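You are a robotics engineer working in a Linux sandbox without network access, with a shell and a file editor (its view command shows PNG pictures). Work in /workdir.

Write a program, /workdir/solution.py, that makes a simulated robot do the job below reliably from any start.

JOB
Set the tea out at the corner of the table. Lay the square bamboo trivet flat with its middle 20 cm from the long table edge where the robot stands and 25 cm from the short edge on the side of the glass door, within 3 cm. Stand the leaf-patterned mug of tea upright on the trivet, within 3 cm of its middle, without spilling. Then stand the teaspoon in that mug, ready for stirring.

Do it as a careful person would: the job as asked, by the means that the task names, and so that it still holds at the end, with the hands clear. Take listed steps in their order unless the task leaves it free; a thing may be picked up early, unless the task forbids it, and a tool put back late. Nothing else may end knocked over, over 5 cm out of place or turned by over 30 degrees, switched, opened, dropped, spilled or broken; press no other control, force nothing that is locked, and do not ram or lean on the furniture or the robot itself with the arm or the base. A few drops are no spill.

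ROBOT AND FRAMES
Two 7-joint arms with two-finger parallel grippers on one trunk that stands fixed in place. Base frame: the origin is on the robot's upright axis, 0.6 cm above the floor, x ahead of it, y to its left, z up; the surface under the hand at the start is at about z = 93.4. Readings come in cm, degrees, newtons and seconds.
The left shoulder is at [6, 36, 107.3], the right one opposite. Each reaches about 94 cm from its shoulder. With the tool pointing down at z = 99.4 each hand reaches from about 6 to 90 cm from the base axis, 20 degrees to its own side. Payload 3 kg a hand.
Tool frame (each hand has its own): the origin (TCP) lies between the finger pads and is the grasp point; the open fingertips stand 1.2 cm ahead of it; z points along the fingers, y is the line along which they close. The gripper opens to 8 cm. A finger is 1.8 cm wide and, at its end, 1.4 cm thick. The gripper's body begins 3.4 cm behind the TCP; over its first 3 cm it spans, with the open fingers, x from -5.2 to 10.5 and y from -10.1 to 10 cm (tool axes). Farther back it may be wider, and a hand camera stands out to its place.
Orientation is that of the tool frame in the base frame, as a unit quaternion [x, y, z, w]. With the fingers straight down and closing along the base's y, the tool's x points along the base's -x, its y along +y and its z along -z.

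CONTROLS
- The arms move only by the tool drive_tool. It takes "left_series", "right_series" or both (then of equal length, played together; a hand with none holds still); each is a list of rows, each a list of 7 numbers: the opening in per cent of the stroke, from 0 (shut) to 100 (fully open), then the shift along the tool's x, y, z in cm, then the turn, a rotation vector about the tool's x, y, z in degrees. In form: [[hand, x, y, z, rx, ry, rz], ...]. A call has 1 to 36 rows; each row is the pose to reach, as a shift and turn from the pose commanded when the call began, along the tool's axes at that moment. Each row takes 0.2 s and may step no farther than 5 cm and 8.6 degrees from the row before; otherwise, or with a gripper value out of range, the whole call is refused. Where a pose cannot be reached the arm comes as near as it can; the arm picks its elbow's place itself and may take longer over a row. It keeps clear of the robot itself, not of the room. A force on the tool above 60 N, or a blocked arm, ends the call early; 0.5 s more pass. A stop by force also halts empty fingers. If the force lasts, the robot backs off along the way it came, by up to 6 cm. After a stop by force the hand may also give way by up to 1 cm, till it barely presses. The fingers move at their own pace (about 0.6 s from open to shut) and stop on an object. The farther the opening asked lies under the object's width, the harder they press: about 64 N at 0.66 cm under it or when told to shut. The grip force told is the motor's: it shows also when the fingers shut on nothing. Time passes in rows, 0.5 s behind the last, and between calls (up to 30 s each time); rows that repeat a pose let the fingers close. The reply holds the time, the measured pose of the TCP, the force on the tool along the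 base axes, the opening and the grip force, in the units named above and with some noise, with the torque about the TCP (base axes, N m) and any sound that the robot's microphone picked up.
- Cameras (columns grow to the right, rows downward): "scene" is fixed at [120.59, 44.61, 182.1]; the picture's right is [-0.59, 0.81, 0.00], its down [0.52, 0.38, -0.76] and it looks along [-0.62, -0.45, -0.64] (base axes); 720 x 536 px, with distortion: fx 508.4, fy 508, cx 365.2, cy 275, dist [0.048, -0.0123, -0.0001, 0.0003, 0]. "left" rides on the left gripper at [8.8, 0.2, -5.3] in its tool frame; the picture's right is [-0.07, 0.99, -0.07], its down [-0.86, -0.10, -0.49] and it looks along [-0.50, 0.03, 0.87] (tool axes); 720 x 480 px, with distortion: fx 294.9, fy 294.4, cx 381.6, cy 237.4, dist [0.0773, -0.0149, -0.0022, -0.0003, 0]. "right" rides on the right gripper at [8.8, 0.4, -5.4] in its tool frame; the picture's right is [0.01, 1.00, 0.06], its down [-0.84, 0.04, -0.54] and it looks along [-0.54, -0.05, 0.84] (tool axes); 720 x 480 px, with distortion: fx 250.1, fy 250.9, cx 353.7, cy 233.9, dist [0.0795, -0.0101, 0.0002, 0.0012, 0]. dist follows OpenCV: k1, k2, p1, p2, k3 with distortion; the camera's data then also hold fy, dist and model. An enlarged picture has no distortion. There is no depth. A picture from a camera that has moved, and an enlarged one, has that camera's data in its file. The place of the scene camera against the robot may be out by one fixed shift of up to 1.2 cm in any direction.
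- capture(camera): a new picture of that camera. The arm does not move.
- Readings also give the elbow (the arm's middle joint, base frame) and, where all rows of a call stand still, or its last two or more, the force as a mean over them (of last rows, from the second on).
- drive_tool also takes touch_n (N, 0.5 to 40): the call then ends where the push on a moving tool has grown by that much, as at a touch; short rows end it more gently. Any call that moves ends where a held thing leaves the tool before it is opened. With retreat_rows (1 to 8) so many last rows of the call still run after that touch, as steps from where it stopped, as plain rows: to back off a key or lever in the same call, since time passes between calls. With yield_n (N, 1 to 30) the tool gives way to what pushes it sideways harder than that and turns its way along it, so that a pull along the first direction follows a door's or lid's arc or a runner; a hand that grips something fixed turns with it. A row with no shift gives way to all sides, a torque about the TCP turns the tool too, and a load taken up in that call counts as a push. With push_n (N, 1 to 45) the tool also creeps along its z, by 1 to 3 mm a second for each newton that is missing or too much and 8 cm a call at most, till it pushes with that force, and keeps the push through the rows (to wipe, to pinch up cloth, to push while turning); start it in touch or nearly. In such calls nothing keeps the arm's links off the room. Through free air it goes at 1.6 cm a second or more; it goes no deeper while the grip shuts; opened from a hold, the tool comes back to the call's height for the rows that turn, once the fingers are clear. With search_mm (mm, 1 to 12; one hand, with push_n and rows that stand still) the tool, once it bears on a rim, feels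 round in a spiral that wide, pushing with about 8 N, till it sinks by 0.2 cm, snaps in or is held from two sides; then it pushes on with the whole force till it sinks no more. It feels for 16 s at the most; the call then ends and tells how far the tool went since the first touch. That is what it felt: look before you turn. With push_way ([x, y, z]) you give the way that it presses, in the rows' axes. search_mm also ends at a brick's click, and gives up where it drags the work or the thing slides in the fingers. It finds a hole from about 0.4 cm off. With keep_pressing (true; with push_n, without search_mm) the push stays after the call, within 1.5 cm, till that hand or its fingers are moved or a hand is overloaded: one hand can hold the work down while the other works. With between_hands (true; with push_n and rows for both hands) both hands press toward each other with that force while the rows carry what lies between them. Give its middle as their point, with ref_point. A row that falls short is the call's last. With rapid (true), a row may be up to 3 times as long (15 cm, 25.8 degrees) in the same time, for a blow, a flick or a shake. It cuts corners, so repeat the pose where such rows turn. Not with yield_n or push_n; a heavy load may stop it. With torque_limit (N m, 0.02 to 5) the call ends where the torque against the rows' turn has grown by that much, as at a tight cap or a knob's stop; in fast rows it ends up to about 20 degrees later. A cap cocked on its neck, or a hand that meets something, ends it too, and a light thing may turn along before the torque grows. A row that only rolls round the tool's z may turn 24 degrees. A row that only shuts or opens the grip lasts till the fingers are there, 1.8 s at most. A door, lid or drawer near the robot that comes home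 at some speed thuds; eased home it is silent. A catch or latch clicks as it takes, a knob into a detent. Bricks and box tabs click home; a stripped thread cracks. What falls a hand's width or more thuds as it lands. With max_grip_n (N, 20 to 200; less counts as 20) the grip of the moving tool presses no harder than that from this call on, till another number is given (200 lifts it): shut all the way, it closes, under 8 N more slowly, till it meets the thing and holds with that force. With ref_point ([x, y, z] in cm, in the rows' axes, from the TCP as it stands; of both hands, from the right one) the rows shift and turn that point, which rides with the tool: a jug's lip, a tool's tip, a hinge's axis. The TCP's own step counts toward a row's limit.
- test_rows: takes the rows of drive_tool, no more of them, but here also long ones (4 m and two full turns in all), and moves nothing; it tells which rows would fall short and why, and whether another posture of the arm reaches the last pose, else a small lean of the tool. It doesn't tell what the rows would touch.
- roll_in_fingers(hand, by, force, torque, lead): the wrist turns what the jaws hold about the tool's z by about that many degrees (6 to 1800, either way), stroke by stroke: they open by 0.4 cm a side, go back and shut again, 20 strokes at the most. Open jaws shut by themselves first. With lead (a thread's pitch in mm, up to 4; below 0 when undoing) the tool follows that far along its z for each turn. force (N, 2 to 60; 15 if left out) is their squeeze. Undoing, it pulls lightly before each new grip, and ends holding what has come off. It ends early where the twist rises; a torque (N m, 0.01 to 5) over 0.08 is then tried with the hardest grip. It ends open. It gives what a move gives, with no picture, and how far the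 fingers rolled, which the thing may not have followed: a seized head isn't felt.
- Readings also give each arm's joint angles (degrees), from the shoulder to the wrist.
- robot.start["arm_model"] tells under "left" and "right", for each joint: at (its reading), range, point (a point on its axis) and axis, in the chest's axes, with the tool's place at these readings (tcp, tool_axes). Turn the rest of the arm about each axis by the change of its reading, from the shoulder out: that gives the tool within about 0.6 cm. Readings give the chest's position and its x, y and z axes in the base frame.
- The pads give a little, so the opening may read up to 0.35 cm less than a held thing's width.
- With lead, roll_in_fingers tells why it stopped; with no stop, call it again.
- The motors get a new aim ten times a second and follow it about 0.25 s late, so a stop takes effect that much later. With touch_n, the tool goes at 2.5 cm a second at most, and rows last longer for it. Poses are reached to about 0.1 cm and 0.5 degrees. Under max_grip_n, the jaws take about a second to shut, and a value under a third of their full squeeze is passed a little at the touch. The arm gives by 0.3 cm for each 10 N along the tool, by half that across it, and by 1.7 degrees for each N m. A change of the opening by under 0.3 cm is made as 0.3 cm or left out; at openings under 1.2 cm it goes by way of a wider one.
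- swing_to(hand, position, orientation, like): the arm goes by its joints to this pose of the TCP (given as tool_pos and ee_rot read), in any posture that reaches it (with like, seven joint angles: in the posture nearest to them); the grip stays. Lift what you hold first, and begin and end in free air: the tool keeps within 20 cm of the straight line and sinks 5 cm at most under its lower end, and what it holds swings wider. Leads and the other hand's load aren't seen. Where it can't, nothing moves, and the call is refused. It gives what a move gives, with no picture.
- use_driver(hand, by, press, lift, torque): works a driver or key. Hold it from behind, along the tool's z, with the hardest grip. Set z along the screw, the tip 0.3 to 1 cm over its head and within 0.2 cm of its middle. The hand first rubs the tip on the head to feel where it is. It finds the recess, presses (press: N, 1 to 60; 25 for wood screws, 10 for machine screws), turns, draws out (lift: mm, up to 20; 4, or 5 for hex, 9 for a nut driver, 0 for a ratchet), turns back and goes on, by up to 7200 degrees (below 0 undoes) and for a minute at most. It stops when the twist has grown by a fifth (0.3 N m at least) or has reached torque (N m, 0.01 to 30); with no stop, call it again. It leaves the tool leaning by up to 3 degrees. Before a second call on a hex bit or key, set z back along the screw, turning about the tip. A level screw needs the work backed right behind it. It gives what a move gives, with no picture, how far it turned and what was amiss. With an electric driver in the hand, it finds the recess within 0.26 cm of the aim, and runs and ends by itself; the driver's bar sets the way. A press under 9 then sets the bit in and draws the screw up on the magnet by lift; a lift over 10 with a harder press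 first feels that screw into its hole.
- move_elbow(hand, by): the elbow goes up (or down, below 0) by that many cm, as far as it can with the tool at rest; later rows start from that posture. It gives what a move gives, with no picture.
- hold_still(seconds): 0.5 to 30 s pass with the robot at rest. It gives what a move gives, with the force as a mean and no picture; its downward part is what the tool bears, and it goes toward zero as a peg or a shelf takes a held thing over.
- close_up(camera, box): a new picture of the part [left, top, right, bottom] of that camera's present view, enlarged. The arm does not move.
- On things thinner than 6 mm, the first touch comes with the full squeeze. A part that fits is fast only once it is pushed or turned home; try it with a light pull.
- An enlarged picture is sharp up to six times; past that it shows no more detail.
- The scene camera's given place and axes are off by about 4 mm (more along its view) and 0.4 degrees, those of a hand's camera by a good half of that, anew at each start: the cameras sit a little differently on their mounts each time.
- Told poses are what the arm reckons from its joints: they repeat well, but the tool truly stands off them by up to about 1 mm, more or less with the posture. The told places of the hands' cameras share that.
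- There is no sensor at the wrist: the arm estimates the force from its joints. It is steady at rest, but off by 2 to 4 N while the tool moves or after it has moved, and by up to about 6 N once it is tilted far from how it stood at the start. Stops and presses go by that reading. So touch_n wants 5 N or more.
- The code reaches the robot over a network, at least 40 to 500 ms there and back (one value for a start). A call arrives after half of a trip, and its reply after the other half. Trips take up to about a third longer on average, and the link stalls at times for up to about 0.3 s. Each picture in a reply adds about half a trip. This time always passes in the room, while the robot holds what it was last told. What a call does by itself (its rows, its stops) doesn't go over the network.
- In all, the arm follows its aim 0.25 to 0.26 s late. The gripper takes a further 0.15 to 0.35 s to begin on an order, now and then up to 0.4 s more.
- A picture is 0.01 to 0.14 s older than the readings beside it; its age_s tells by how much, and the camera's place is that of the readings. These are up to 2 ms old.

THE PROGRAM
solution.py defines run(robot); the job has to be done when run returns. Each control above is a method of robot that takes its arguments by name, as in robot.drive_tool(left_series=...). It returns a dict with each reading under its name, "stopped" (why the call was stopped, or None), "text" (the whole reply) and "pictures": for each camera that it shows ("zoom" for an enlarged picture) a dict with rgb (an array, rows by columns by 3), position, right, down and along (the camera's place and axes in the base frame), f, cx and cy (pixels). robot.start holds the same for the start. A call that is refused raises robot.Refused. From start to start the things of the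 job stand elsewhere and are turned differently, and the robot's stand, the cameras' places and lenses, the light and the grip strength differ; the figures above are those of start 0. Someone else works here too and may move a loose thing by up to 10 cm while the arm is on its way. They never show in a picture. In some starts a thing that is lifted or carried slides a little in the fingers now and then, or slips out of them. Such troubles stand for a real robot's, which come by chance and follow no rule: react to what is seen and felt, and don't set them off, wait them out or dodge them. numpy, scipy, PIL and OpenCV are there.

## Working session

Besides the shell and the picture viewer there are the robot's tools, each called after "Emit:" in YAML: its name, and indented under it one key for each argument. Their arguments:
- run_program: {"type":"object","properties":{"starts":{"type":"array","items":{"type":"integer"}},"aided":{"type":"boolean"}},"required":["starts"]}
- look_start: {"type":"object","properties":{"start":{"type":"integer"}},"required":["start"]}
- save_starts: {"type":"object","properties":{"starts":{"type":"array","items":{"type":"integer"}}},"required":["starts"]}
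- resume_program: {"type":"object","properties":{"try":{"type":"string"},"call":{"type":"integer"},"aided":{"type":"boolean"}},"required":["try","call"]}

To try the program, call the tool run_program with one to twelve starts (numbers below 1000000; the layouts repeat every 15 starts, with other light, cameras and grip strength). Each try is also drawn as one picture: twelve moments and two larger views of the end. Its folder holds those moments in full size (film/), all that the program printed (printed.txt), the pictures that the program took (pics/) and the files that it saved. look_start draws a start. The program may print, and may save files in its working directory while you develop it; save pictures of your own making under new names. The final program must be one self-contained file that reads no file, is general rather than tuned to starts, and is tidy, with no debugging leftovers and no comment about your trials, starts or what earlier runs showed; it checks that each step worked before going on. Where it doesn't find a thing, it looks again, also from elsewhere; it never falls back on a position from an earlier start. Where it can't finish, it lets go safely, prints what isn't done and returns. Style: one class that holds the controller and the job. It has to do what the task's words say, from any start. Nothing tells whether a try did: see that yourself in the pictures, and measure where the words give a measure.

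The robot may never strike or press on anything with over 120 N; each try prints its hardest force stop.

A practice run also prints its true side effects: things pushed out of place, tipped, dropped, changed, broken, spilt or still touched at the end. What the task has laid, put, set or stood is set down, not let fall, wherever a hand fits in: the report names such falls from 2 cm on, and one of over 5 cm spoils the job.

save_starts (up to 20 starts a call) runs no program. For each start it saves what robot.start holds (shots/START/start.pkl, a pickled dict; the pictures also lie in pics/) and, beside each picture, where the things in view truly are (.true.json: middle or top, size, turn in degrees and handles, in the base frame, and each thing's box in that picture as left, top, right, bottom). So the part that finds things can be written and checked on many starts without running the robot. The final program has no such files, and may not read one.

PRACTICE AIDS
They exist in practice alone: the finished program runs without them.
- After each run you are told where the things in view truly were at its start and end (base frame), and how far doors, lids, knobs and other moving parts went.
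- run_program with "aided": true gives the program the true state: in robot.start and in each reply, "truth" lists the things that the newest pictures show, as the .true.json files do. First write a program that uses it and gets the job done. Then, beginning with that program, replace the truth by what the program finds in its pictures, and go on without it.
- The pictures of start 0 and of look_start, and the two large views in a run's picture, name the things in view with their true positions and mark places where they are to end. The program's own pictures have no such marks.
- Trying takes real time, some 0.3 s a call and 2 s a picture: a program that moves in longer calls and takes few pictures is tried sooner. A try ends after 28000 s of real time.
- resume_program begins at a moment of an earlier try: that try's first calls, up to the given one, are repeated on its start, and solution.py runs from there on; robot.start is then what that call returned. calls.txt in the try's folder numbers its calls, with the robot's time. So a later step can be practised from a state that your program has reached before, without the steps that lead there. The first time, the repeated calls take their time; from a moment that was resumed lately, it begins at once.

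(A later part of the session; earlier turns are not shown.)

```bash
cd /workdir && cat src/b_vision.py
```

```text
def slopes(field, usable, blur, softness):
    """Gradients of a field, their length levelled off toward 1 above the softness."""
    rises = np.array(np.gradient(cv2.GaussianBlur(field, (0, 0), blur)))
    usable = ndimage.binary_erosion(usable, iterations=int(blur) + 1, border_value=1)
    return (rises * usable / np.sqrt((rises ** 2).sum(0) + softness ** 2)).astype(np.float32)


def stencil(outline, half, cell):
    """A filled outline on a level grid about the origin."""
    middle = round(half / cell)
    image = np.zeros((8 * middle + 4, 8 * middle + 4), np.uint8)
    corners = (outline[:, ::-1] / cell + middle) * 4 + 1.5
    cv2.fillPoly(image, [np.round(corners * 16).astype(np.int32)], 255, shift=4)
    return cv2.resize(image, None, fx=0.25, fy=0.25, interpolation=cv2.INTER_AREA) / np.float32(255)


def correlate(field, kernel):
    return cv2.filter2D(field, -1, kernel.astype(np.float32), borderType=cv2.BORDER_CONSTANT)


def edge_match(rises, shape):
    """At each place, how well the gradients agree with those of a shape (1 at best)."""
    kernels = np.array(np.gradient(shape))
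    kernels /= np.hypot(*kernels).sum()
    return correlate(rises[0], kernels[0]) + correlate(rises[1], kernels[1])


def peak(scores, grid):
    index = np.unravel_index(np.argmax(scores), scores.shape)
    return float(scores[index]), grid[index]


def refine(score, start, steps):
    """Climb to the nearest maximum of a score; gives its value and place."""
    start = np.asarray(start, float)
    simplex = np.vstack([start, start + np.diag(steps)])
    best = optimize.minimize(lambda v: -score(v), start, method="Nelder-Mead",
                             options={"initial_simplex": simplex, "xatol": 0.01, "fatol": 1e-3})
    return -best.fun, best.x


def fit_border(along, across):
    """The line across = offset + slope * along that most border points lie on, and their count."""
    best = np.zeros(len(along), bool)
    for slope in np.tan(np.radians(np.arange(-30, 30, 0.5))):
        offsets = across - slope * along
        near = np.abs(offsets[:, None] - offsets[None, ::4]) < 0.5
        if near.size and near.sum(0).max() > best.sum():
            best = near[:, near.sum(0).argmax()]
    return (np.polyfit(along[best], across[best], 1) if best.sum() > 2 else None), best.sum()


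def find_corner(picture, height, inside):
    """The table's near right corner and the bearing of its short edge, or None."""
    cell = 0.25
    grid = level_grid(inside, 60, cell)
    colours, usable = sample(picture, at_height(grid, height))
    smooth = cv2.GaussianBlur(colours, (0, 0), 1.0)
    rough = np.sqrt(sum(np.gradient(smooth, axis=axis) ** 2 for axis in (0, 1)).mean(-1))
    bright = smooth.mean(-1)
    plain = usable & (rough < 0.025)
    if not plain.any():
        return None
    plain &= bright > np.percentile(bright[plain], 70) - 0.6
    labels, _ = ndimage.label(ndimage.binary_opening(plain, np.ones((7, 7))))
    top = labels == 1 + np.bincount(labels[distance(grid, inside) < 25], minlength=2)[1:].argmax()
    lines = []
    for axis in (0, 1):
        on_top, seen, places, edges = (np.swapaxes(a, 0, axis) for a in (top, usable, grid, rough))
        lanes = np.arange(on_top.shape[1])
        before = np.maximum(on_top.argmax(0) - np.arange(7)[:, None], 0)
        first = before[edges[before, lanes].argmax(0), lanes]
        border = places[first, lanes][seen[before, lanes].all(0) & (before[-1] > 0)]
        line, count = fit_border(border[:, 1 - axis], border[:, axis])
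        if count * cell < 18:
            return None
        lines.append(line)
    (long_slope, long_offset), (short_slope, short_offset) = lines
    angles = np.degrees(np.arctan([-long_slope, short_slope]))
    if np.ptp(angles) > 2.5:
        return None
    corner = np.linalg.solve([[1, -long_slope], [-short_slope, 1]], [long_offset, short_offset])
    return np.array([*corner, angles.mean()])


def trivet_outline(angle):
    rounding = (TRIVET_SIDE / np.sqrt(2) - TRIVET_RADIUS) / (np.sqrt(2) - 1)
    arcs = rounding * direction(np.arange(7.5, 360, 15))
    return turned(arcs + np.sign(arcs) * (TRIVET_SIDE / 2 - rounding), angle)


def find_trivet(picture, height, near, reach, allowed):
    """Score and [x, y, angle] of the best orange square with a dark round inlay."""
    cell = 0.3
    grid = level_grid(near, reach + 12, cell)
    colours, usable = sample(picture, at_height(grid, height + TRIVET_HEIGHT))
    rises = slopes(warmth(colours), usable, 1.3, 0.04)
    allowed = allowed(grid) & (distance(grid, near) < reach)
    inlay = stencil(circle(TRIVET_INLAY), 12, cell)
    found = []
    for angle in range(0, 90, 5):
        shape = stencil(trivet_outline(angle), 12, cell) - inlay
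        score, place = peak(edge_match(rises, shape) * allowed, grid)
        found.append((score, np.array([*place, angle])))
    return max(found, key=lambda item: item[0])


def paleness(colours):
    """Rises from the brown inside of the mug to its rim."""
    return colours[..., 2] - 0.5 * colours[..., 0]


def rim_score(picture, middle, radius, axes=np.eye(3)[:2]):
    """How sharply the inside of a mug ends on this circle (1 at best)."""
    spokes = circle(1.0, 90) @ axes
    step = max(0.09, np.linalg.norm(middle - picture["position"]) / picture["f"])
    radii = radius + step * np.array([-1.5, -0.5, 0.5, 1.5])
    colours, usable = sample(picture, middle + radii[:, None, None] * spokes)
    rise = np.array([-0.5, -0.5, 0.5, 0.5]) @ paleness(colours)
    seen = usable.all(0)
    return (seen * rise / np.hypot(rise, 0.12)).sum() / max(seen.sum(), 0.6 * len(seen))


def find_mug(picture, height, near, reach, allowed):
    """Score and [x, y, scale] of the best rim of a mug that stands at this height."""
    cell = 0.2
    grid = level_grid(near, reach + 6, cell)
    colours, usable = sample(picture, at_height(grid, height + MUG_HEIGHT))
    rises = slopes(-paleness(colours), usable, 1.0, 0.03)
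    opening = stencil(circle(MUG_RADIUS - MUG_WALL), 5, cell)
    scores = edge_match(rises, opening) * allowed(grid) * (distance(grid, near) < reach)

    def score(v):
        scale = 1 + v[2] / MUG_HEIGHT
        middle = np.array([v[0], v[1], height + MUG_HEIGHT * scale])
        return rim_score(picture, middle, (MUG_RADIUS - MUG_WALL) * scale) - 0.15 * v[2] ** 2

    found = []
    for _ in range(3):
        place = peak(scores, grid)[1]
        scores[distance(grid, place) < 0.7] = 0
        value, (x, y, growth) = refine(score, [*place, 0], [0.15, 0.15, -0.2])
        found.append((value, np.array([x, y, 1 + growth / MUG_HEIGHT])))
    return max(found, key=lambda item: item[0])


def standing_out(colours, usable, cell):
    """How much each cell differs from the surface around it in the way that steel does (0 to 1)."""
    levels = np.clip((colours - 2.3) * 77, 0, 255).astype(np.uint8)
    change = (levels - cv2.medianBlur(levels, 2 * round(3 / cell) + 1).astype(np.float32)) / 77
    yellow = np.clip((cv2.GaussianBlur(warmth(change), (0, 0), 0.2 / cell) - 0.1) / 0.15, 0, 1)
    smooth = cv2.GaussianBlur(colours, (0, 0), 0.07 / cell)
    edges = sum(np.gradient(smooth, axis=axis) ** 2 for axis in (0, 1)) * (0.25 / cell) ** 2
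    power = (change ** 2 + edges).mean(-1)
    return (power / (power + 0.2 ** 2) * (1 - yellow) * usable).astype(np.float32)


def spoon_probes():
    """Points on and around a spoon and, for its handle and its bowl, their weights."""
    along = np.arange(-6.8, 6.9, 0.2)
    width = np.interp(along, *SPOON_OUTLINE.T)
    inner = np.concatenate([np.c_[along, width * share] for share in (-0.8, -0.4, 0, 0.4, 0.8)])
    outer = [np.c_[along, side * (width + gap)] for side in (-1, 1) for gap in (0.35, 0.7, 1.1)]
    outer += [[(side * end, across)] for side in (-1, 1) for end in np.arange(7.2, 8.5, 0.15)
              for across in np.arange(-0.3, 0.35, 0.1)]
    points = np.concatenate([inner, *outer])
    on_spoon = np.arange(len(points)) < len(inner)
    parts = (points[:, 0] < -2.5, np.abs(points[:, 0]) <= 2.5, points[:, 0] > 2.5)
    return points, np.array([(part & on_spoon) / (part & on_spoon).sum()
                             - (part & ~on_spoon) / (part & ~on_spoon).sum() for part in parts])


def find_spoon(picture, height, near, reach, allowed):
    """Score and [x, y, bearing of the bowl] of the best spoon that lies at this height."""
    cell = 0.2
    grid = level_grid(near, reach + 9, cell)
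    colours, usable = sample(picture, at_height(grid, height + SPOON_HEIGHT / 2))
    field = standing_out(colours, usable, cell)
    points, weights = spoon_probes()
    coarse, places = cv2.GaussianBlur(field, (0, 0), 1.0)[::2, ::2].copy(), grid[::2, ::2]
    allowed = allowed(places) & (distance(places, near) < reach)
    guesses = []
    for angle in range(0, 360, 6):
        cells = tuple((np.round(turned(points, angle) / (2 * cell)).astype(int) + 22).T)
        scores = allowed.astype(np.float32)
        for part in weights:
            kernel = np.zeros((45, 45))
            np.add.at(kernel, cells, part)
            scores *= np.maximum(correlate(coarse, kernel), 0)
        value, place = peak(scores, places)
        guesses.append((value, *place, angle))
    guess = max(guesses)[1:]
    cell = 0.08
    grid = level_grid(guess, 11, cell)
    field = standing_out(*sample(picture, at_height(grid, height + SPOON_HEIGHT / 2)), cell)

    def score(v):
        cells = (turned(points, v[2]) + v[:2] - grid[0, 0]) / cell
        return np.cbrt(np.maximum(weights @ ndimage.map_coordinates(field, cells.T, order=1), 0).prod())

    return refine(score, guess, [0.2, 0.2, 2.0])


def mug_hull(mug, margin=0.0):
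    """Corner points of the body of a mug [x, y, foot, scale, bearing of the handle]."""
    ring = circle(MUG_RADIUS * mug[3] + margin, 24) + mug[:2]
    return np.concatenate([at_height(ring, mug[2]), at_height(ring, mug[2] + MUG_HEIGHT * mug[3])])


def handle_curve(mug, angle):
    shape = MUG_HANDLE * mug[3]
    return at_height(mug[:2] + shape[:, :1] * direction(angle), mug[2] + shape[:, 1])


def find_handle(pictures, mug):
    """Bearing at which a thin loop stands out from the mug's body."""
    angles = np.arange(-180, 180, 2)
    curves = np.array([handle_curve(mug, angle) for angle in angles])
    evidence = np.zeros(len(angles))
    for picture in pictures:
        picture = covered(picture, [mug_hull(mug, 0.3)])
        across = np.cross(np.gradient(curves, axis=1), curves - picture["position"])
        across *= 0.8 / np.linalg.norm(across, axis=-1, keepdims=True)
        (left, on, right), seen = zip(*(sample(picture, curves + side * across) for side in (-1, 0, 1)))
        ridge = np.sqrt(np.maximum(((on - left) * (on - right)).sum(-1), 0))
        evidence += (np.all(seen, 0) * (ridge / (ridge + 0.15) - 0.3)).sum(1)
    return angles[ndimage.gaussian_filter1d(evidence, 1.5, mode="wrap").argmax()]


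def borders(picture, points, cell, on_table):
    """Evidence (0 to 2) of a thing's border on the table, and where the picture shows the table.

    Faint borders, such as a napkin's, count where they run straight on for some centimetres.
    """
    colours, usable = sample(picture, points)
    usable = ndimage.binary_erosion(usable & on_table, iterations=4)
    sharp = cv2.GaussianBlur(colours, (0, 0), 0.3 / cell) - cv2.GaussianBlur(colours, (0, 0), 0.7 / cell)
    sharp = 3 * sharp - 2 * sharp.mean(-1, keepdims=True)
    rises = np.array(np.gradient(sharp, cell, axis=(0, 1))) * usable[..., None]
    strength = np.sqrt((rises ** 2).sum((0, -1)))
    noise = max(np.median(strength[usable]) if usable.any() else 0, 0.015)
    rises = rises / np.hypot(strength, 2 * noise)[..., None]
    evidence = strength / 0.3
    for angle in range(0, 180, 6):
        line = stencil(turned([(-4, -0.1), (4, -0.1), (4, 0.1), (-4, 0.1)], angle), 4.5, cell)
        across = np.tensordot(direction(angle + 90), rises, 1).astype(np.float32)
        straight = np.linalg.norm(correlate(across, line / line.sum()), axis=-1)
        evidence = np.maximum(evidence, straight / 0.45)
    return ndimage.maximum_filter(np.minimum(evidence, 2), 3), usable


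def find_clutter(pictures, height, middle, on_table):
    """Level points on the borders of whatever lies on the uncovered parts of the table."""
    cell = 0.25
    grid = level_grid(middle, 65, cell)
    evidence, seen = map(np.array, zip(*(borders(picture, at_height(grid, height), cell, on_table(grid))
                                         for picture in pictures)))
    agreed = (evidence * seen).sum(0) > np.maximum(seen.sum(0), 1.3)
    labels, count = ndimage.label(agreed, np.ones((3, 3)))
    patches = (grid[labels == label] for label in range(1, count + 1))
    things = [patch[::3] for patch in patches if len(patch) * cell ** 2 > 18]
    return np.concatenate([np.empty((0, 2)), *things])
```

```bash
cd /workdir && cat src/c_plan.py
```

```text
def handle_hull(mug, margin=0.0):
    curve = handle_curve(mug, mug[4])
    return np.concatenate([curve + offset for offset in (0.4 + margin) * np.r_[np.eye(3), -np.eye(3)]])


def mug_surface(mug):
    """Points all over a mug."""
    ring = circle(MUG_RADIUS * mug[3], 24) + mug[:2]
    wall = [at_height(ring, mug[2] + z) for z in np.linspace(0, MUG_HEIGHT * mug[3], 8)]
    return np.concatenate([*wall, handle_hull(mug)])


def spoon_outline(spoon, margin=0.0):
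    side = SPOON_OUTLINE * [1 + margin / SPOON_HALF, 1] + [0, margin]
    return turned(np.r_[side, side[::-1] * [1, -1]], spoon[2]) + spoon[:2]


def clearance(points, obstacle, square=None):
    """Level distances of points from an obstacle; with an angle, in the measure of a square so turned."""
    if square is None:
        return cKDTree(obstacle[:, :2]).query(points[..., :2])[0]
    return cKDTree(turned(obstacle[:, :2], -square)).query(turned(points, -square), p=np.inf)[0]


def tool_pose(hand, place, z, heading, pitch):
    """A pose with its heading taken on the turn that the hand's last joint has."""
    middle = MIDDLE_HEADING[hand] + bearing(place[:2] - SHOULDER[hand][:2])
    return np.array([place[0], place[1], z, wrap(heading, middle), pitch, 0.0])


def own_side(hand, pose):
    return np.array(pose, float) * [1, np.sign(SHOULDER[hand][1]), 1, 1, 1, 1]


def raised(pose, by):
    return pose + [0, 0, by, 0, 0, 0]


def in_reach(hand, pose, spare=0.0):
    """Whether the arm is neither stretched, folded up nor twisted to its stop at this pose."""
    fingers = attitude(pose).apply([0, 0, 1])
    arm = pose[:3] - TOOL_LENGTH * fingers - SHOULDER[hand]
    span = np.hypot(arm @ fingers, np.linalg.norm(np.cross(arm, fingers)) - WRIST_OFFSET)
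    twist = abs(pose[3] - MIDDLE_HEADING[hand] - bearing(arm))
    return 25 + spare < span < 69 - spare and twist < 150 - 4 * spare and arm[0] > 8 + spare


def gripper_gap(pose, points):
    """Distance of the gripper's body from the nearest of some points."""
    local = attitude(pose).inv().apply(points - pose[:3])[:, None]
    outside = np.maximum(GRIPPER_BOXES[..., 0] - local, local - GRIPPER_BOXES[..., 1])
    return np.linalg.norm(np.maximum(outside, 0), axis=-1).min()


def tip_drop(pitch):
    """How far the lowest corner of a fingertip lies under the tool's origin."""
    return np.abs(direction(pitch)) @ [FINGERTIP, 0.9]


def nearest_hands(place):
    return sorted(HANDS, key=lambda hand: distance(place, SHOULDER[hand]))


def view_pose(hand, target, span, lowest):
    """A pose from which the hand's camera sees a point as steeply as the arm allows, or None."""
    sight = CAMERA_MOUNT + span * np.array([-0.34, 0.0, 0.94])
    for pitch in (20, 30, 10, 40, 0, -10, -20, -30, -40):
        pose = tool_pose(hand, target, target[2], bearing(SHOULDER[hand] - target), pitch)
        pose[:3] -= attitude(pose).apply(sight)
        pose[2] = max(pose[2], lowest)
        if in_reach(hand, pose, 1.0):
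            return pose
    return None


def interpolate(marks, path, places):
    return np.stack([np.interp(places, marks, column) for column in np.asarray(path).T], -1)


def subdivide(path, shift, turn=np.inf):
    """A path of points or poses with its steps cut down to these sizes."""
    result = [path[0]]
    for a, b in zip(path, path[1:]):
        steps = max(np.linalg.norm((b - a)[:3]) / shift, np.linalg.norm((b - a)[3:]) / turn)
        result += list(np.linspace(a, b, int(np.ceil(steps)) + 1)[1:])
    return np.array(result)


def timed(path, speed, turn_speed):
    """The poses, row by row, of the calls that follow a path; each call starts and ends gently."""
    steps = np.diff(path, axis=0)
    rows = np.maximum(np.linalg.norm(steps[:, :3], axis=1) / speed,
                      np.linalg.norm(steps[:, 3:], axis=1) / turn_speed) / ROW_TIME
    marks = np.r_[0, np.cumsum(rows + 1e-6)]
    cuts = np.linspace(0, marks[-1], int(marks[-1] / 22) + 2)
    for begin, end in zip(cuts, cuts[1:]):
        count = np.arange(int(end - begin) + 3) + 1
        pace = np.minimum(np.minimum(count, count[::-1]) / 3, 1)
        yield interpolate(marks, path, begin + (end - begin) * np.cumsum(pace) / pace.sum())


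def cheapest_route(start, goal, cost_at):
    """Level points, at most 1 cm apart, of the way with the least summed cost."""
    grid = level_grid((start + goal) / 2, distance(start, goal) / 2 + 25, 1.0)
    cost, size = cost_at(grid).ravel(), len(grid)
    index = np.arange(size * size).reshape(size, size)[2:-2, 2:-2].ravel()
    moves = [(0, 1), (1, 0), (1, 1), (1, -1), (1, 2), (2, 1), (1, -2), (2, -1)]
    ends = [index + i * size + j for i, j in moves]
    weights = [np.hypot(*move) * (cost[index] + cost[end]) for move, end in zip(moves, ends)]
    graph = sparse.csr_matrix((np.ravel(weights), (np.tile(index, len(moves)), np.ravel(ends))),
                              shape=(size * size, size * size))
    first, last = distance(grid, start).argmin(), distance(grid, goal).argmin()
    following = dijkstra(graph, directed=False, indices=last, return_predecessors=True)[1]
    cells = [first]
    while following[cells[-1]] >= 0:
        cells.append(following[cells[-1]])
    route = np.vstack([start, grid.reshape(-1, 2)[cells[1:-1]], goal]).astype(np.float32)
    return subdivide(cv2.approxPolyDP(route, 0.7, False)[:, 0].astype(float), 1.0)
```

```bash
cd /workdir && cat src/d_job.py
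```

```text
class TeaSetter:
    """Drives the two arms and does the job."""

    def __init__(self, robot):
        self.robot = robot
        self.state = robot.start
        self.aim = {hand: self.measured(hand) for hand in HANDS}
        self.opening = dict.fromkeys(HANDS, STROKE)
        self.table = ROUGH_TABLE_HEIGHT
        self.corner = None  # x, y, bearing of the short edge
        self.trivet = None  # x, y, angle
        self.mug = None  # x, y, height of the foot, scale, bearing of the handle
        self.spoon = None  # x, y, bearing of the bowl
        self.clutter = np.empty((0, 2))

    # Moving

    def measured(self, hand):
        heading, pitch, roll = Rotation.from_quat(self.state[f"{hand}_ee_rot"]).as_euler("ZYX", degrees=True)
        place = np.array(self.state[f"{hand}_tool_pos"], float)
        return tool_pose(hand, place, place[2], heading, -pitch) + [0, 0, 0, 0, 0, wrap(roll - 180)]

    def gap(self, hand):
        return self.state[f"{hand}_finger_gap"]

    def series(self, hand, poses):
        """Poses as the rows of a call."""
        back = attitude(self.aim[hand]).inv()
        rows, turn = [], np.zeros(3)
        for pose in poses:
            short = (back * attitude(pose)).as_rotvec(degrees=True)
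            long = short * (1 - 360 / max(np.linalg.norm(short), 1e-6))
            turn = short if np.linalg.norm(short - turn) <= np.linalg.norm(long - turn) else long
            shift = back.apply(pose[:3] - self.aim[hand][:3])
            rows.append([100 * self.opening[hand] / STROKE, *shift.tolist(), *turn.tolist()])
        return {f"{hand}_series": rows}

    def drive(self, hand, poses, **options):
        """One call; true unless it was stopped."""
        self.state = self.robot.drive_tool(**self.series(hand, poses), **options)
        error = self.measured(hand) - poses[-1]
        error[3] = wrap(error[3])
        astray = self.state["stopped"] or np.abs(error[:3]).max() > 0.35 or np.abs(error[3:]).max() > 1.2
        self.aim[hand] = poses[-1] + error * (1.0 if astray else 0.4)
        return not self.state["stopped"]

    def move(self, hand, *poses, speed=22.0, turn_speed=36.0, **options):
        """Go through poses in straight lines; true unless something stopped the hand."""
        calls = timed(np.array([self.aim[hand], *poses]), speed, turn_speed)
        for call in calls:
            lead_in = subdivide([self.aim[hand], call[0]], 4.0, 7.0)[1:-1]
            if not self.drive(hand, np.r_[lead_in, call], **options):
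                return False
        return True

    def set_fingers(self, hand, opening):
        self.opening[hand] = opening
        self.drive(hand, [self.aim[hand]] * 3)

    def feel(self, hand, pose):
        """Go gently toward a pose; true if the hand met something on the way."""
        for _ in range(4):
            before = self.aim[hand]
            if self.move(hand, pose, speed=1.8, touch_n=TOUCH_FORCE):
                return False
            if np.linalg.norm((self.aim[hand] - before)[:3]) < 0.2:
                break
        return True

    def spares_mug(self, poses, margin=1.5):
        surface = mug_surface(self.mug)
        return all(gripper_gap(pose, surface) > margin for pose in poses)

    def arch(self, hand, pose):
        """The way to a pose over everything on the table."""
        ends = (self.aim[hand], pose)
        return [raised(end, max(0, self.table + TRAVEL_HEIGHT - end[2])) for end in ends] + [pose]

    def park(self, hand):
        pose = own_side(hand, PARKED)
        if np.abs(self.aim[hand] - pose).max() > 2:
            self.move(hand, *self.arch(hand, pose))

    def make_room(self, hand):
        self.park(HANDS[1 - HANDS.index(hand)])

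    def travel(self, hand, pose, opening):
        """Bring an empty hand to a pose; true if it got there."""
        self.make_room(hand)
        self.opening[hand] = opening
        self.move(hand, *self.arch(hand, pose))
        return np.abs(self.aim[hand] - pose).max() < 2

    def can_follow(self, hand, poses):
        """Ask the robot whether the hand can go to the first pose and on through the others."""
        self.make_room(hand)
        path = subdivide([self.aim[hand], self.arch(hand, poses[0])[0], *poses], 100.0, 60.0)[1:]
        return "fall short" not in self.robot.test_rows(**self.series(hand, path))["text"]

    # Looking

    def picture(self, camera):
        picture = self.robot.capture(camera=camera)["pictures"][camera]
        if camera not in HANDS:
            return prepared(picture)
        return prepared(picture, self.measured(camera), self.gap(camera))

    def inland(self, points):
        """How far points lie inside the table's two edges."""
        return turned(points[..., :2] - self.corner[:2], -self.corner[2]).min(-1)

    def on_table(self, points):
        """Which points are on the table and about within reach."""
        away = np.minimum(*(distance(points, SHOULDER[hand]) for hand in HANDS))
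        return (self.inland(points) > 1.0) & (away < 102)

    def goal(self):
        return self.corner[:2] + turned([FROM_LONG_EDGE, FROM_SHORT_EDGE], self.corner[2])

    def without(self, picture, *things):
        """The picture with some of the job's things covered."""
        solids = []
        if "trivet" in things:
            solids.append(at_height(trivet_outline(self.trivet[2]) * 1.2 + self.trivet[:2], self.table))
        if "mug" in things:
            solids += [mug_hull(self.mug, 1.2), handle_hull(self.mug, 1.2)]
        if "spoon" in things:
            solids.append(at_height(spoon_outline(self.spoon, 1.3), self.table))
        return covered(picture, solids)

    def spot_trivet(self, pictures, near, reach):
        """Each spot method notes the best sighting near a place and tells whether there was one."""
        found = [find_trivet(picture, self.table, near, reach, self.on_table) for picture in pictures]
        score, trivet = max(found, key=lambda item: item[0])
        if score > SURE["trivet"]:
            self.trivet = trivet
        return score > SURE["trivet"]

    def spot_mug(self, pictures, near, reach):
        foot = self.table + TRIVET_HEIGHT * (reach < 20 and distance(near, self.trivet) < TRIVET_SIDE / 2)
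        found = [find_mug(picture, foot, near, reach, self.on_table) for picture in pictures]
        score, (x, y, scale) = max(found, key=lambda item: item[0])
        if score > SURE["mug"]:
            self.mug = np.array([x, y, foot, scale, 0.0])
            self.mug[4] = find_handle(pictures, self.mug)
        return score > SURE["mug"]

    def spot_spoon(self, pictures, near, reach):
        found = [find_spoon(self.without(picture, "trivet", "mug"), self.table, near, reach, self.on_table)
                 for picture in pictures]
        score, spoon = max(found, key=lambda item: item[0])
        if score > SURE["spoon"]:
            self.spoon = spoon
        return score > SURE["spoon"]

    def overview(self, poses):
        """Pictures of both hands' cameras from each of some high poses."""
        pictures = []
        for hand in sorted(HANDS, key=lambda hand: own_side(hand, self.aim[hand])[1]):
            self.opening[hand] = STROKE
            for pose in poses:
                self.move(hand, *self.arch(hand, own_side(hand, pose)))
                pictures.append(self.picture(hand))
        return pictures

    def spot_corner(self, pictures, inside):
        found = [(find_corner(picture, self.table, inside), picture) for picture in pictures]
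        found = [(distance(corner, picture["position"]), corner) for corner, picture in found
                 if corner is not None]
        if found:
            self.corner = min(found, key=lambda item: item[0])[1]
        return bool(found)

    def survey(self):
        """Find the table and all that is on it, from further viewpoints if need be."""
        pictures = []
        for poses in OVERVIEWS:
            pictures += self.overview(poses)
            if (self.spot_corner(pictures, (50, 0)) and self.spot_trivet(pictures, (55, 0), 65)
                    and self.spot_mug(pictures, (55, 0), 65) and self.spot_spoon(pictures, (55, 0), 65)):
                break
        else:
            raise RuntimeError("the table's corner, the trivet, the mug and the spoon were not all found")
        bare = [self.without(picture, "trivet", "mug", "spoon") for picture in pictures]
        self.clutter = find_clutter(bare, self.table, (55, 0), self.on_table)
        self.touch_table()
        self.spot_corner(pictures, (50, 0))

    def touch_table(self):
        """Take the table's height with the fingertips at a bare place."""
        places = level_grid(self.goal(), 20, 2.0).reshape(-1, 2)
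        room = np.min([self.inland(places), clearance(places, self.clutter) + 6, distance(places, self.mug) - 14,
                       distance(places, self.trivet) - 8, distance(places, self.spoon) - 4], axis=0)
        for place in places[np.argsort(-room)[:40]]:
            hand = nearest_hands(place)[0]
            pose = tool_pose(hand, place, self.table + FINGERTIP, 180, 0)
            if in_reach(hand, pose, 2.0) and self.travel(hand, raised(pose, 4), 1.0):
                if self.feel(hand, raised(pose, -4)):
                    self.table = self.aim[hand][2] - FINGERTIP
                    self.move(hand, raised(pose, 5))
                    return
        raise RuntimeError("the table's top was not felt")

    def inspect(self, thing, height, span):
        """Look at a thing from close by; if it is not there, search the table for it."""
        spot = getattr(self, f"spot_{thing}")
        searches = iter(OVERVIEWS)
        for _ in range(6):
            target = at_height(getattr(self, thing), self.table + height)
            views = [(hand, view_pose(hand, target, span, self.table + TRAVEL_HEIGHT))
                     for hand in nearest_hands(target)]
            for hand, pose in views:
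                if pose is not None and self.travel(hand, pose, STROKE):
                    picture = self.picture(hand)
                    if spot([picture], target, 14):
                        break
            else:
                if not any(spot(self.overview(poses) + [self.picture("scene")], (55, 0), 65) for poses in searches):
                    break
                continue
            if distance(getattr(self, thing), target) < 4:
                return picture
        raise RuntimeError(f"the {thing} was not found")

    def still_there(self, thing, hand):
        """A last look before the hand comes down; true if the thing has kept its place."""
        before = getattr(self, thing)
        seen = getattr(self, f"spot_{thing}")([self.picture(hand)], before, 12)
        return seen and distance(getattr(self, thing), before) < 1.5

    # The trivet

    def trivet_route(self, mind_spoon):
        def cost_at(points):
            obstacles = [(self.clutter, 1.5, 2.0), (mug_surface(self.mug), 5.0, 5.0)]
            if mind_spoon:
                obstacles.append((spoon_outline(self.spoon), 3.5, 0.3))
            cost = 1 + np.maximum(10 - self.inland(points), 0) ** 3
            for obstacle, margin, weight in obstacles:
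                free = clearance(points, obstacle, self.trivet[2]) - TRIVET_SIDE / 2
                cost += weight * np.maximum(margin - free, 0) ** 2
            return cost

        return cheapest_route(self.trivet[:2], self.goal(), cost_at)

    def sweeps(self, route, obstacle):
        return clearance(route, obstacle, self.trivet[2]).min() < TRIVET_SIDE / 2 + 1.5

    def plan_slide(self, route):
        """The hand and the poses that take the trivet farthest along its route."""
        options = []
        for hand in HANDS:
            for pitch, swing in [(0, 0), (0, 45), (0, -45), (0, 90), (0, -90), (25, 0), (-15, 0)]:
                heading = bearing(SHOULDER[hand][:2] - route[0]) + swing
                first = tool_pose(hand, route[0], self.table + TRIVET_HEIGHT + tip_drop(pitch), heading, pitch)
                poses = list(takewhile(lambda pose: in_reach(hand, pose, 1.0) and self.spares_mug([pose]),
                                       (np.r_[place, first[2:]] for place in route)))
                if len(poses) >= min(len(route), 5):
                    options.append((len(poses) * (0.1 if pitch else 1), hand, poses))
        for _, hand, poses in sorted(options, key=lambda option: -option[0]):
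            if self.can_follow(hand, [raised(poses[0], 12), *poses[::8], poses[-1]]):
                return hand, np.array(poses)
        raise RuntimeError("no hand can get at the trivet")

    def slide_trivet(self, route, force):
        """Press on the trivet with open fingers and draw it along."""
        hand, poses = self.plan_slide(route)
        if not (self.travel(hand, raised(poses[0], 14), STROKE) and self.still_there("trivet", hand)):
            return
        self.move(hand, raised(poses[0], 2))
        if self.feel(hand, raised(poses[0], -0.6)) and abs(self.aim[hand][2] - poses[0, 2]) < 0.5:
            poses[:, 2] = self.aim[hand][2]
            down = attitude(poses[0]).inv().apply([0, 0, -1]).tolist()
            self.drive(hand, [self.aim[hand]] * 3, push_n=force, push_way=down)
            self.move(hand, *poses, speed=8.0, push_n=force, push_way=down)
            self.trivet[:2] += self.aim[hand][:2] - poses[0, :2]
        self.move(hand, raised(self.aim[hand], 4), speed=8.0)

    def lay_trivet(self):
        force = 12.0
        for _ in range(12):
            self.inspect("trivet", TRIVET_HEIGHT, 28)
            if distance(self.trivet, self.goal()) < 1.0:
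                return
            route = self.trivet_route(mind_spoon=True)
            if self.sweeps(route, mug_surface(self.mug)):
                self.shift_mug(route)
            elif self.sweeps(route, spoon_outline(self.spoon)):
                self.inspect("spoon", 0, 27)
                self.shift_spoon(self.trivet_route(mind_spoon=False))
                self.inspect("spoon", 0, 27)
            else:
                self.slide_trivet(route, force)
        raise RuntimeError("the trivet did not get to its place")

    # The mug

    def rim_grip(self, hand, heading, side, pitch):
        """The pose that pinches the mug's wall at the left or right of a heading."""
        scale = self.mug[3]
        place = self.mug[:2] + (MUG_RADIUS - MUG_WALL / 2) * scale * direction(heading + 90 * side)
        z = self.mug[2] + MUG_HEIGHT * scale - RIM_DEPTH + tip_drop(pitch)
        return tool_pose(hand, place, z, heading, pitch)

    def mug_route(self, target):
        def cost_at(points):
            return (1 + 0.2 * np.maximum(12 - self.inland(points), 0) ** 2
                    + np.maximum(MUG_RADIUS + 4 - clearance(points, spoon_outline(self.spoon)), 0) ** 2)

        return cheapest_route(self.mug[:2], target, cost_at)

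    def carrying(self, grip, route, turn):
        """Poses that take the mug along a route, upright and low, while it turns evenly."""
        height = grip[2] - self.mug[2] + self.table + CARRY_HEIGHT
        angles = np.linspace(0, turn, len(route))
        return np.array([[*(place + turned(grip[:2] - self.mug[:2], angle)), height, grip[3] + angle, *grip[4:]]
                         for place, angle in zip(route, angles)])

    def plan_carry(self, route):
        """The plainest grip on the rim, and the turn on the way, with which a hand gets through."""
        options = product(nearest_hands(route[len(route) // 2]), range(-90, 91, 15), (1, -1),
                          (0, -10, -20, -30, -40, 15), (0, 30, -30, 60, -60, 90, -90))
        for hand, swing, side, pitch, turn in sorted(options, key=lambda o: abs(o[1]) + 6 * abs(o[3]) + abs(o[4])):
            heading = bearing(SHOULDER[hand][:2] - self.mug[:2]) + swing
            if abs(wrap(heading + 90 * side - self.mug[4])) < 50:
                continue
            grip = self.rim_grip(hand, heading, side, pitch)
            if not (in_reach(hand, raised(grip, 8)) and self.spares_mug([grip], 0.8)):
                continue
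            poses = self.carrying(grip, route, turn)
            poses = [raised(grip, 8), grip, *poses[::8], poses[-1]]
            if all(in_reach(hand, pose) for pose in poses) and self.can_follow(hand, poses):
                return hand, (heading, side, pitch), turn
        raise RuntimeError("no hand can get at the mug")

    def carry_mug(self, target):
        """Take the mug by its rim toward a place and set it down."""
        route = self.mug_route(target)
        hand, hold, turn = self.plan_carry(route)
        if not (self.travel(hand, raised(self.rim_grip(hand, *hold), 8), 3.0) and self.still_there("mug", hand)):
            return
        grip = self.rim_grip(hand, *hold)
        self.move(hand, raised(grip, RIM_DEPTH + 1))
        if not self.feel(hand, grip):
            self.set_fingers(hand, 0.0)
            if 0.2 < self.gap(hand) < 1.0:
                poses = self.carrying(grip, self.mug_route(target), turn)
                if self.move(hand, poses[0], speed=3.0):
                    self.picture(hand)
                    for leg in np.array_split(poses, len(poses) // 15 + 1):
                        ok = self.move(hand, *leg, speed=8.0, turn_speed=20.0)
                        self.picture(hand)
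                        if not ok:
                            break
                if self.gap(hand) > 0.2:
                    self.feel(hand, raised(self.aim[hand], -CARRY_HEIGHT - 0.5))
                now = self.aim[hand]
                self.mug[:2] = now[:2] + turned(self.mug[:2] - grip[:2], now[3] - grip[3])
            self.set_fingers(hand, 2.4)
        self.move(hand, raised(self.aim[hand], 6), speed=8.0)

    def shift_mug(self, lane):
        """Stand the mug beside the trivet's way."""
        self.inspect("mug", MUG_HEIGHT, 20)
        places = level_grid(self.mug, 30, 2.0).reshape(-1, 2)
        free = ((self.inland(places) > 8) & (clearance(places, lane) > TRIVET_RADIUS + 12)
                & (clearance(places, self.clutter) > 7) & (distance(places, self.spoon) > 14))
        if not free.any():
            raise RuntimeError("there is no room to stand the mug aside")
        self.carry_mug(min(places[free], key=lambda place: distance(place, self.mug)))
        self.inspect("mug", MUG_HEIGHT, 20)

    def stand_mug(self):
        for _ in range(8):
            self.inspect("mug", MUG_HEIGHT, 20)
            if distance(self.mug, self.trivet) < 1.5:
                return
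            self.carry_mug(self.trivet[:2])
        raise RuntimeError("the mug did not get onto the trivet")

    # The spoon

    def spoon_grip(self, hand, spoon, along, twist, pitch):
        """The pose that pinches a lying spoon's handle by its edges."""
        place = spoon[:2] + along * direction(spoon[2])
        return tool_pose(hand, place, self.table + 0.15 + tip_drop(pitch), spoon[2] + twist, pitch)

    def can_stoop(self, hand, pose, spare=0.0):
        """Whether a hand can come straight down to a pose beside the mug."""
        return (in_reach(hand, pose, spare) and in_reach(hand, raised(pose, 9), spare)
                and self.spares_mug([pose, raised(pose, 4), raised(pose, 8)], 1.5 + spare / 2))

    def pick_spoon(self, hand, hold):
        """Pinch the spoon and lift it a little; gives the pose of the pinch, or None."""
        angle = self.spoon[2]
        if not (self.travel(hand, raised(self.spoon_grip(hand, self.spoon, *hold), 9), 3.4)
                and self.still_there("spoon", hand) and abs(wrap(self.spoon[2] - angle)) < 12):
            return None
        grip = self.spoon_grip(hand, self.spoon, *hold)
        self.move(hand, raised(grip, 2))
        if self.feel(hand, grip):
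            self.move(hand, raised(self.aim[hand], 0.15))
        if self.aim[hand][2] < grip[2] + 0.5:
            self.set_fingers(hand, 0.0)
            grip = self.aim[hand]
            if 0.25 < self.gap(hand) < 1.4 and self.move(hand, raised(grip, 2), speed=5.0):
                self.picture(hand)
                return grip
        self.let_go(hand)
        return None

    def let_go(self, hand):
        self.set_fingers(hand, 2.6)
        self.move(hand, raised(self.aim[hand], 6), speed=8.0)

    def plan_shift(self, lane):
        """A hand, its hold and a free place from which the spoon can later be taken by its end."""
        goal = self.goal()
        places = level_grid(goal, 50, 3.0).reshape(-1, 2)
        places = places[(self.inland(places) > 13) & (clearance(places, self.clutter) > SPOON_HALF + 2)
                        & (clearance(places, lane) > TRIVET_RADIUS + SPOON_HALF + 4)
                        & (clearance(places, np.linspace(self.mug[:2], goal)) > 13) & (distance(places, goal) > 24)]
        spoons = [np.array([*place, self.spoon[2] + turn]) for place in places for turn in range(-180, 180, 20)]
        spoons.sort(key=lambda spoon: distance(spoon, self.spoon) + abs(spoon[2] - self.spoon[2]) / 10)
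        handy = (spoon for spoon in spoons if any(
            self.can_stoop(hand, self.spoon_grip(hand, spoon, *END_HOLD), 7.0) for hand in HANDS))
        spoons = list(islice(handy, 200))
        holds = product((-2.0, 0.0, -4.5), (0, 180, 25, -25, 155, 205), (0, 15, -12, 25, 35))
        for hold in sorted(holds, key=lambda h: abs(h[0] + 2) * 5 + abs(wrap(2 * h[1])) + abs(h[2])):
            for hand in nearest_hands(self.spoon):
                grip = self.spoon_grip(hand, self.spoon, *hold)
                if not self.can_stoop(hand, grip):
                    continue
                straight = (hold[0], 180 * round(hold[1] / 180), hold[2])
                drops = ((spoon, self.spoon_grip(hand, spoon, *straight)) for spoon in spoons)
                for spoon, drop in islice((item for item in drops if self.can_stoop(hand, item[1], 2.0)), 3):
                    if self.can_follow(hand, [raised(grip, 9), grip, drop]):
                        return hand, hold, spoon, drop
        raise RuntimeError("no hand can get at the spoon")

    def shift_spoon(self, lane):
        """Lay the spoon out of the way, turned so that a hand can take it by its end."""
        hand, hold, spoon, drop = self.plan_shift(lane)
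        grip = self.pick_spoon(hand, hold)
        if grip is None:
            return
        way = subdivide([raised(grip, 2), raised(drop, 2)], 2.0, 10.0)
        if not (self.spares_mug(way, 2.0) and distance(way, self.mug).min() > 19):
            way = self.arch(hand, raised(drop, 2))
        if self.move(hand, *way, speed=15.0):
            self.picture(hand)
            self.feel(hand, np.r_[drop[:2], grip[2], drop[3:]])
            self.spoon = spoon
        else:
            self.spoon[:2] = self.aim[hand][:2]
        self.let_go(hand)

    def dipping(self, hand, heading):
        """The poses that take a spoon, held by its end, from over the mug to the mug's floor."""
        pitch = SPOON_GRIP_PITCH - SPOON_STEEPNESS
        held = [SPOON_HALF - SPOON_GRIP, 0.9 - 0.15 - tip_drop(SPOON_GRIP_PITCH)]
        ahead, up = turned(held, -SPOON_STEEPNESS)
        tips = [(0.0, MUG_HEIGHT * self.mug[3] + 2.5), (0.3, 6.0), (1.0, MUG_FLOOR)]
        return [tool_pose(hand, self.mug[:2] + (off - ahead) * direction(heading), self.mug[2] + z - up, heading, pitch)
                for off, z in tips]

    def plan_dip(self):
        """A hand that can take the spoon by its end as it lies, and its heading over the mug, or None."""
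        for hand in nearest_hands(self.spoon):
            grip = self.spoon_grip(hand, self.spoon, *END_HOLD)
            if not (self.can_stoop(hand, grip) and self.can_follow(hand, [raised(grip, 9), grip])):
                continue
            for turn in sorted(range(-180, 180, 15), key=abs):
                poses = self.dipping(hand, grip[3] + turn)
                way = subdivide([raised(grip, 9), raised(grip, 14), *poses], 15.0, 40.0)
                if (all(in_reach(hand, pose, 3.0) for pose in poses) and self.spares_mug(poses)
                        and self.can_follow(hand, way)):
                    return hand, grip[3] + turn
        return None

    def dip_spoon(self, hand, heading):
        grip = self.pick_spoon(hand, END_HOLD)
        if grip is None:
            return False
        over, inside, down = self.dipping(hand, heading)
        if self.move(hand, raised(grip, 14), over, speed=15.0):
            self.picture(hand)
            if not self.feel(hand, inside):
                self.feel(hand, down)
                self.picture(hand)
                self.let_go(hand)
                return True
        self.spoon[:2] = self.aim[hand][:2]
        self.let_go(hand)
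        return False

    def stand_spoon(self):
        for _ in range(8):
            self.inspect("spoon", 0, 27)
            plan = self.plan_dip()
            if plan is None:
                self.shift_spoon(self.trivet[None, :2])
            elif self.dip_spoon(*plan):
                self.inspect("mug", MUG_HEIGHT, 22)
                return
        raise RuntimeError("the spoon did not get into the mug")

    def run(self):
        self.survey()
        self.lay_trivet()
        self.stand_mug()
        self.stand_spoon()
        for hand in HANDS:
            self.park(hand)


def run(robot):
    TeaSetter(robot).run()
```

```bash
cd /workdir && cat dev/logwrap.py dev/ds.py dev/e1.py mos.py
```

```text
# ---- development logging (not part of the final file)
import pickle as _pk, time as _time, traceback as _tb
np.set_printoptions(precision=2, suppress=True, linewidth=200)
_LOG=open('log.txt','w'); _PICS=[]; _J=[None]
def _log(*a): print('%6.1f'%(_J[0].state['clock'] if _J[0] else 0),*a,file=_LOG,flush=True)
def _f(x):
    if isinstance(x,np.ndarray): return str(x) if x.size<9 else 'arr%s'%(x.shape,)
    if isinstance(x,(list,tuple)): return '('+', '.join(_f(y) for y in x[:6])+')'
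    if isinstance(x,dict): return 'pic'
    if isinstance(x,(float,np.floating)): return '%.2f'%x
    return str(x)[:30]
def _truth(r):
    T={}
    for t in r.get('truth') or []:
        if 'centre' not in t or 'yaw' not in t: continue
        c=np.array(t['centre'],float); n=t['name'].split()[-1]
        if n=='mug': c[:2]+=1.72*direction(t['yaw']+2)
        if n in('mug','trivet','teaspoon'): T[n]=np.r_[c,t['yaw'],t['tilt'],t['foot_top_z']]
    return T
class _Robot:
    def __init__(s,r): s.r=r; s.start=r.start; s.Refused=r.Refused; s.n=0
    def __getattr__(s,name):
        def call(**kw):
            r=getattr(s.r,name)(**kw); s.n+=1; j=_J[0]
            if name in('capture','close_up'):
                T=_truth(r); cam=kw['camera']; p=dict(list(r['pictures'].values())[0]); p['rgb']=cv2.imencode('.png',p['rgb'])[1]
                if cam in HANDS: p['tool']=j.measured(cam); p['gap']=j.gap(cam)
                who=['end']+[f.name for f in _tb.extract_stack() if f.name in dir(TeaSetter) and f.name not in('run','picture')]
                _PICS.append(dict(cam=cam,p=p,T=T,who=who,table=j.table,tools={h:j.measured(h) for h in HANDS},gaps={h:j.gap(h) for h in HANDS},belief={k:np.copy(getattr(j,k)) for k in('corner','trivet','mug','spoon')}))
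                _log('  #%d PIC%d'%(s.n,len(_PICS)-1),cam,who[-1],' '.join('%s %s'%(k,v.round(1).tolist()) for k,v in T.items()))
            elif name=='test_rows':
                if 'fall short' in r['text']: _log('  #%d test'%s.n,r['text'][:200])
            else:
                h=kw.get('hand') or ('left' if 'left_series' in kw else 'right')
                _log('    #%d'%s.n,name[:5],h[0],r[h+'_tool_pos'],'F',r[h+'_force'],'T',r[h+'_wrist_torque'],'gap',r[h+'_finger_gap'],r[h+'_grasp_force'],[k for k in kw if 'series' not in k] or '',('STOP '+r['stopped'][:110]) if r['stopped'] else '',
                  [l for l in r['text'].split('\n') if not l.startswith(('left_','right_','chest','clock','stopped')) and 'joints allow' not in l] or '')
            return r
        return call
def _wrap(name,f,method):
    def g(*a,**k):
        r=f(*a,**k); _log(name,_f(a[1:]) if method else '','->',_f(r)); return r
    return g
for _n in('find_trivet','find_mug','find_spoon','find_handle','find_corner','find_held_spoon','find_held_mug','spoon_evidence','drift'):
    if _n in globals(): globals()[_n]=_wrap(_n,globals()[_n],False)
for _n in dir(TeaSetter):
    if _n.startswith(('plan_','still_','pick_','dip_','shift_','lay_','stand_','carry_','slide_','touch_','survey','feel','check_')): setattr(TeaSetter,_n,_wrap(_n,getattr(TeaSetter,_n),True))
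def run(robot):
    j=_J[0]=TeaSetter(_Robot(robot))
    try:
        j.run()
    except Exception:
        _log(_tb.format_exc()); print(_tb.format_exc()[-400:])
    _log('table',j.table,'goal',j.goal())
    j.picture('scene')
    _pk.dump(_PICS,open('pics.pkl','wb'))
import pickle,glob,os,cv2,numpy as np,time,sys
for f in sorted(glob.glob('/workdir/src/[ab]_*.py')): exec(compile(open(f).read(),f,'exec'))
STARTS=sorted(int(os.path.basename(f)[:-4]) for f in glob.glob('/workdir/data/*.pkl'))
def truthof(T):
    m=T['leaf-patterned mug']; co=T["table's near right corner top"]; a=co['yaw']+90
    return dict(z=co['top'][2],mug=np.array(m['centre'][:2])+1.72*direction(m['yaw']),handle=m['yaw']+180,trivet=np.array(T['bamboo trivet']['centre'][:2]),tyaw=T['bamboo trivet']['yaw'],
      spoon=np.array(T['teaspoon']['centre'][:2]),syaw=T['teaspoon']['yaw'],goal=np.array(co['top'][:2])+6*direction(a)-5*direction(a+90),a=a,napkin=np.array(T['paper napkin']['corners']) if 'paper napkin' in T else None)
def load(s):
    out,T=pickle.load(open(f'/workdir/data/{s}.pkl','rb')); V={}
    for tag,cam,p in out:
        p['rgb']=cv2.imdecode(p['rgb'],1)
        V[tag if tag in('mug','spoon','trivet') else tag+'_'+cam]=prepared(p,p.get('tool'),p.get('gap',8))
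    return V,truthof(T)
def show(c,ok=None):
    im=np.clip(np.exp(c)-10,0,255).astype(np.uint8)[...,::-1].copy()
    if ok is not None: im[~ok]=(im[~ok]*.5+[60,0,60]).astype(np.uint8)
    return im
def tile(ims,cols,name='a'):
    ims=list(ims)
    while len(ims)%cols: ims.append(ims[0]*0)
    cv2.imwrite(f'/workdir/pics/{name}.png',np.vstack([np.hstack(ims[i:i+cols]) for i in range(0,len(ims),cols)]))
from ds import *
which=sys.argv[1]
rows={}
for s in STARTS:
    V,t=load(s); corner=t['goal']-turned([20,25],t['a'])
    on=lambda g:(turned(g-corner,-t['a'])>0).all(-1)&(g[...,0]<105)
    for k,p in V.items():
        t0=time.time()
        if which=='corner':
            if not k.startswith(('near','parked')): continue
            c=find_corner(p,t['z'],(50,0))
            sc=1.*(c is not None); e=99 if c is None else distance(c[:2]+turned([20,25],c[2]),t['goal']); x=0
        else:
            f=globals()['find_'+which]
            if k==which: sc,r=f(p,t['z'],t[which]+[3,2],14,on)
            elif k.startswith(('near','parked','far')): sc,r=f(p,t['z'],(55,0),65,on)
            else: continue
            e=distance(r,t[which]); x={'mug':r[2]-1,'spoon':wrap(r[2]-t['syaw']),'trivet':wrap(4*(r[2]-t['tyaw']))/4}[which]
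        rows.setdefault(k,[]).append((s,sc,e,x,time.time()-t0))
for k,r in rows.items():
    r=np.array(r); ok=r[:,2]<2.5
    print(k,'ok',ok.sum(),'/',len(r),'t %.2f'%r[:,4].mean())
    if ok.any(): print('   good score',np.sort(r[ok,1]).round(2)[[0,min(1,ok.sum()-1),min(2,ok.sum()-1),ok.sum()//2,-1]],'err mean %.2f max %.2f'%(r[ok,2].mean(),r[ok,2].max()),'x',np.percentile(r[ok,3],[0,50,100]).round(3))
    if (~ok).any(): print('   bad',[(int(a),round(float(b),2)) for a,b in sorted(r[~ok,:2].tolist(),key=lambda x:-x[1])[:5]])
A=np.array([r for k,r in rows.items() if k!=which]); b=A[:,:,1].argmax(0); B=A[b,np.arange(A.shape[1])]
print('best of survey: min score %.2f max err %.2f'%(B[:,1].min(),B[:,2].max()))
import sys,cv2,numpy as np,os
out,cols,w=sys.argv[1],int(sys.argv[2]),int(sys.argv[3])
ims=[]
for f in sys.argv[4:]:
    im=cv2.imread(f); h=int(w*2/3) if not ims else ims[0].shape[0]
    if not ims: h=int(im.shape[0]*w/im.shape[1])
    s=min(w/im.shape[1],h/im.shape[0]); im=cv2.resize(im,None,fx=s,fy=s,interpolation=cv2.INTER_AREA)
    c=np.zeros((h,w,3),np.uint8); c[:im.shape[0],:im.shape[1]]=im[:h,:w]
    p=f.split('/'); cv2.putText(c,(p[1]+' ' if len(p)>2 else '')+p[-1][:-4],(4,14),0,0.45,(0,0,255),1); ims.append(c)
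while len(ims)%cols: ims.append(ims[0]*0)
cv2.imwrite(out,np.vstack([np.hstack(ims[i:i+cols]) for i in range(0,len(ims),cols)]))
```

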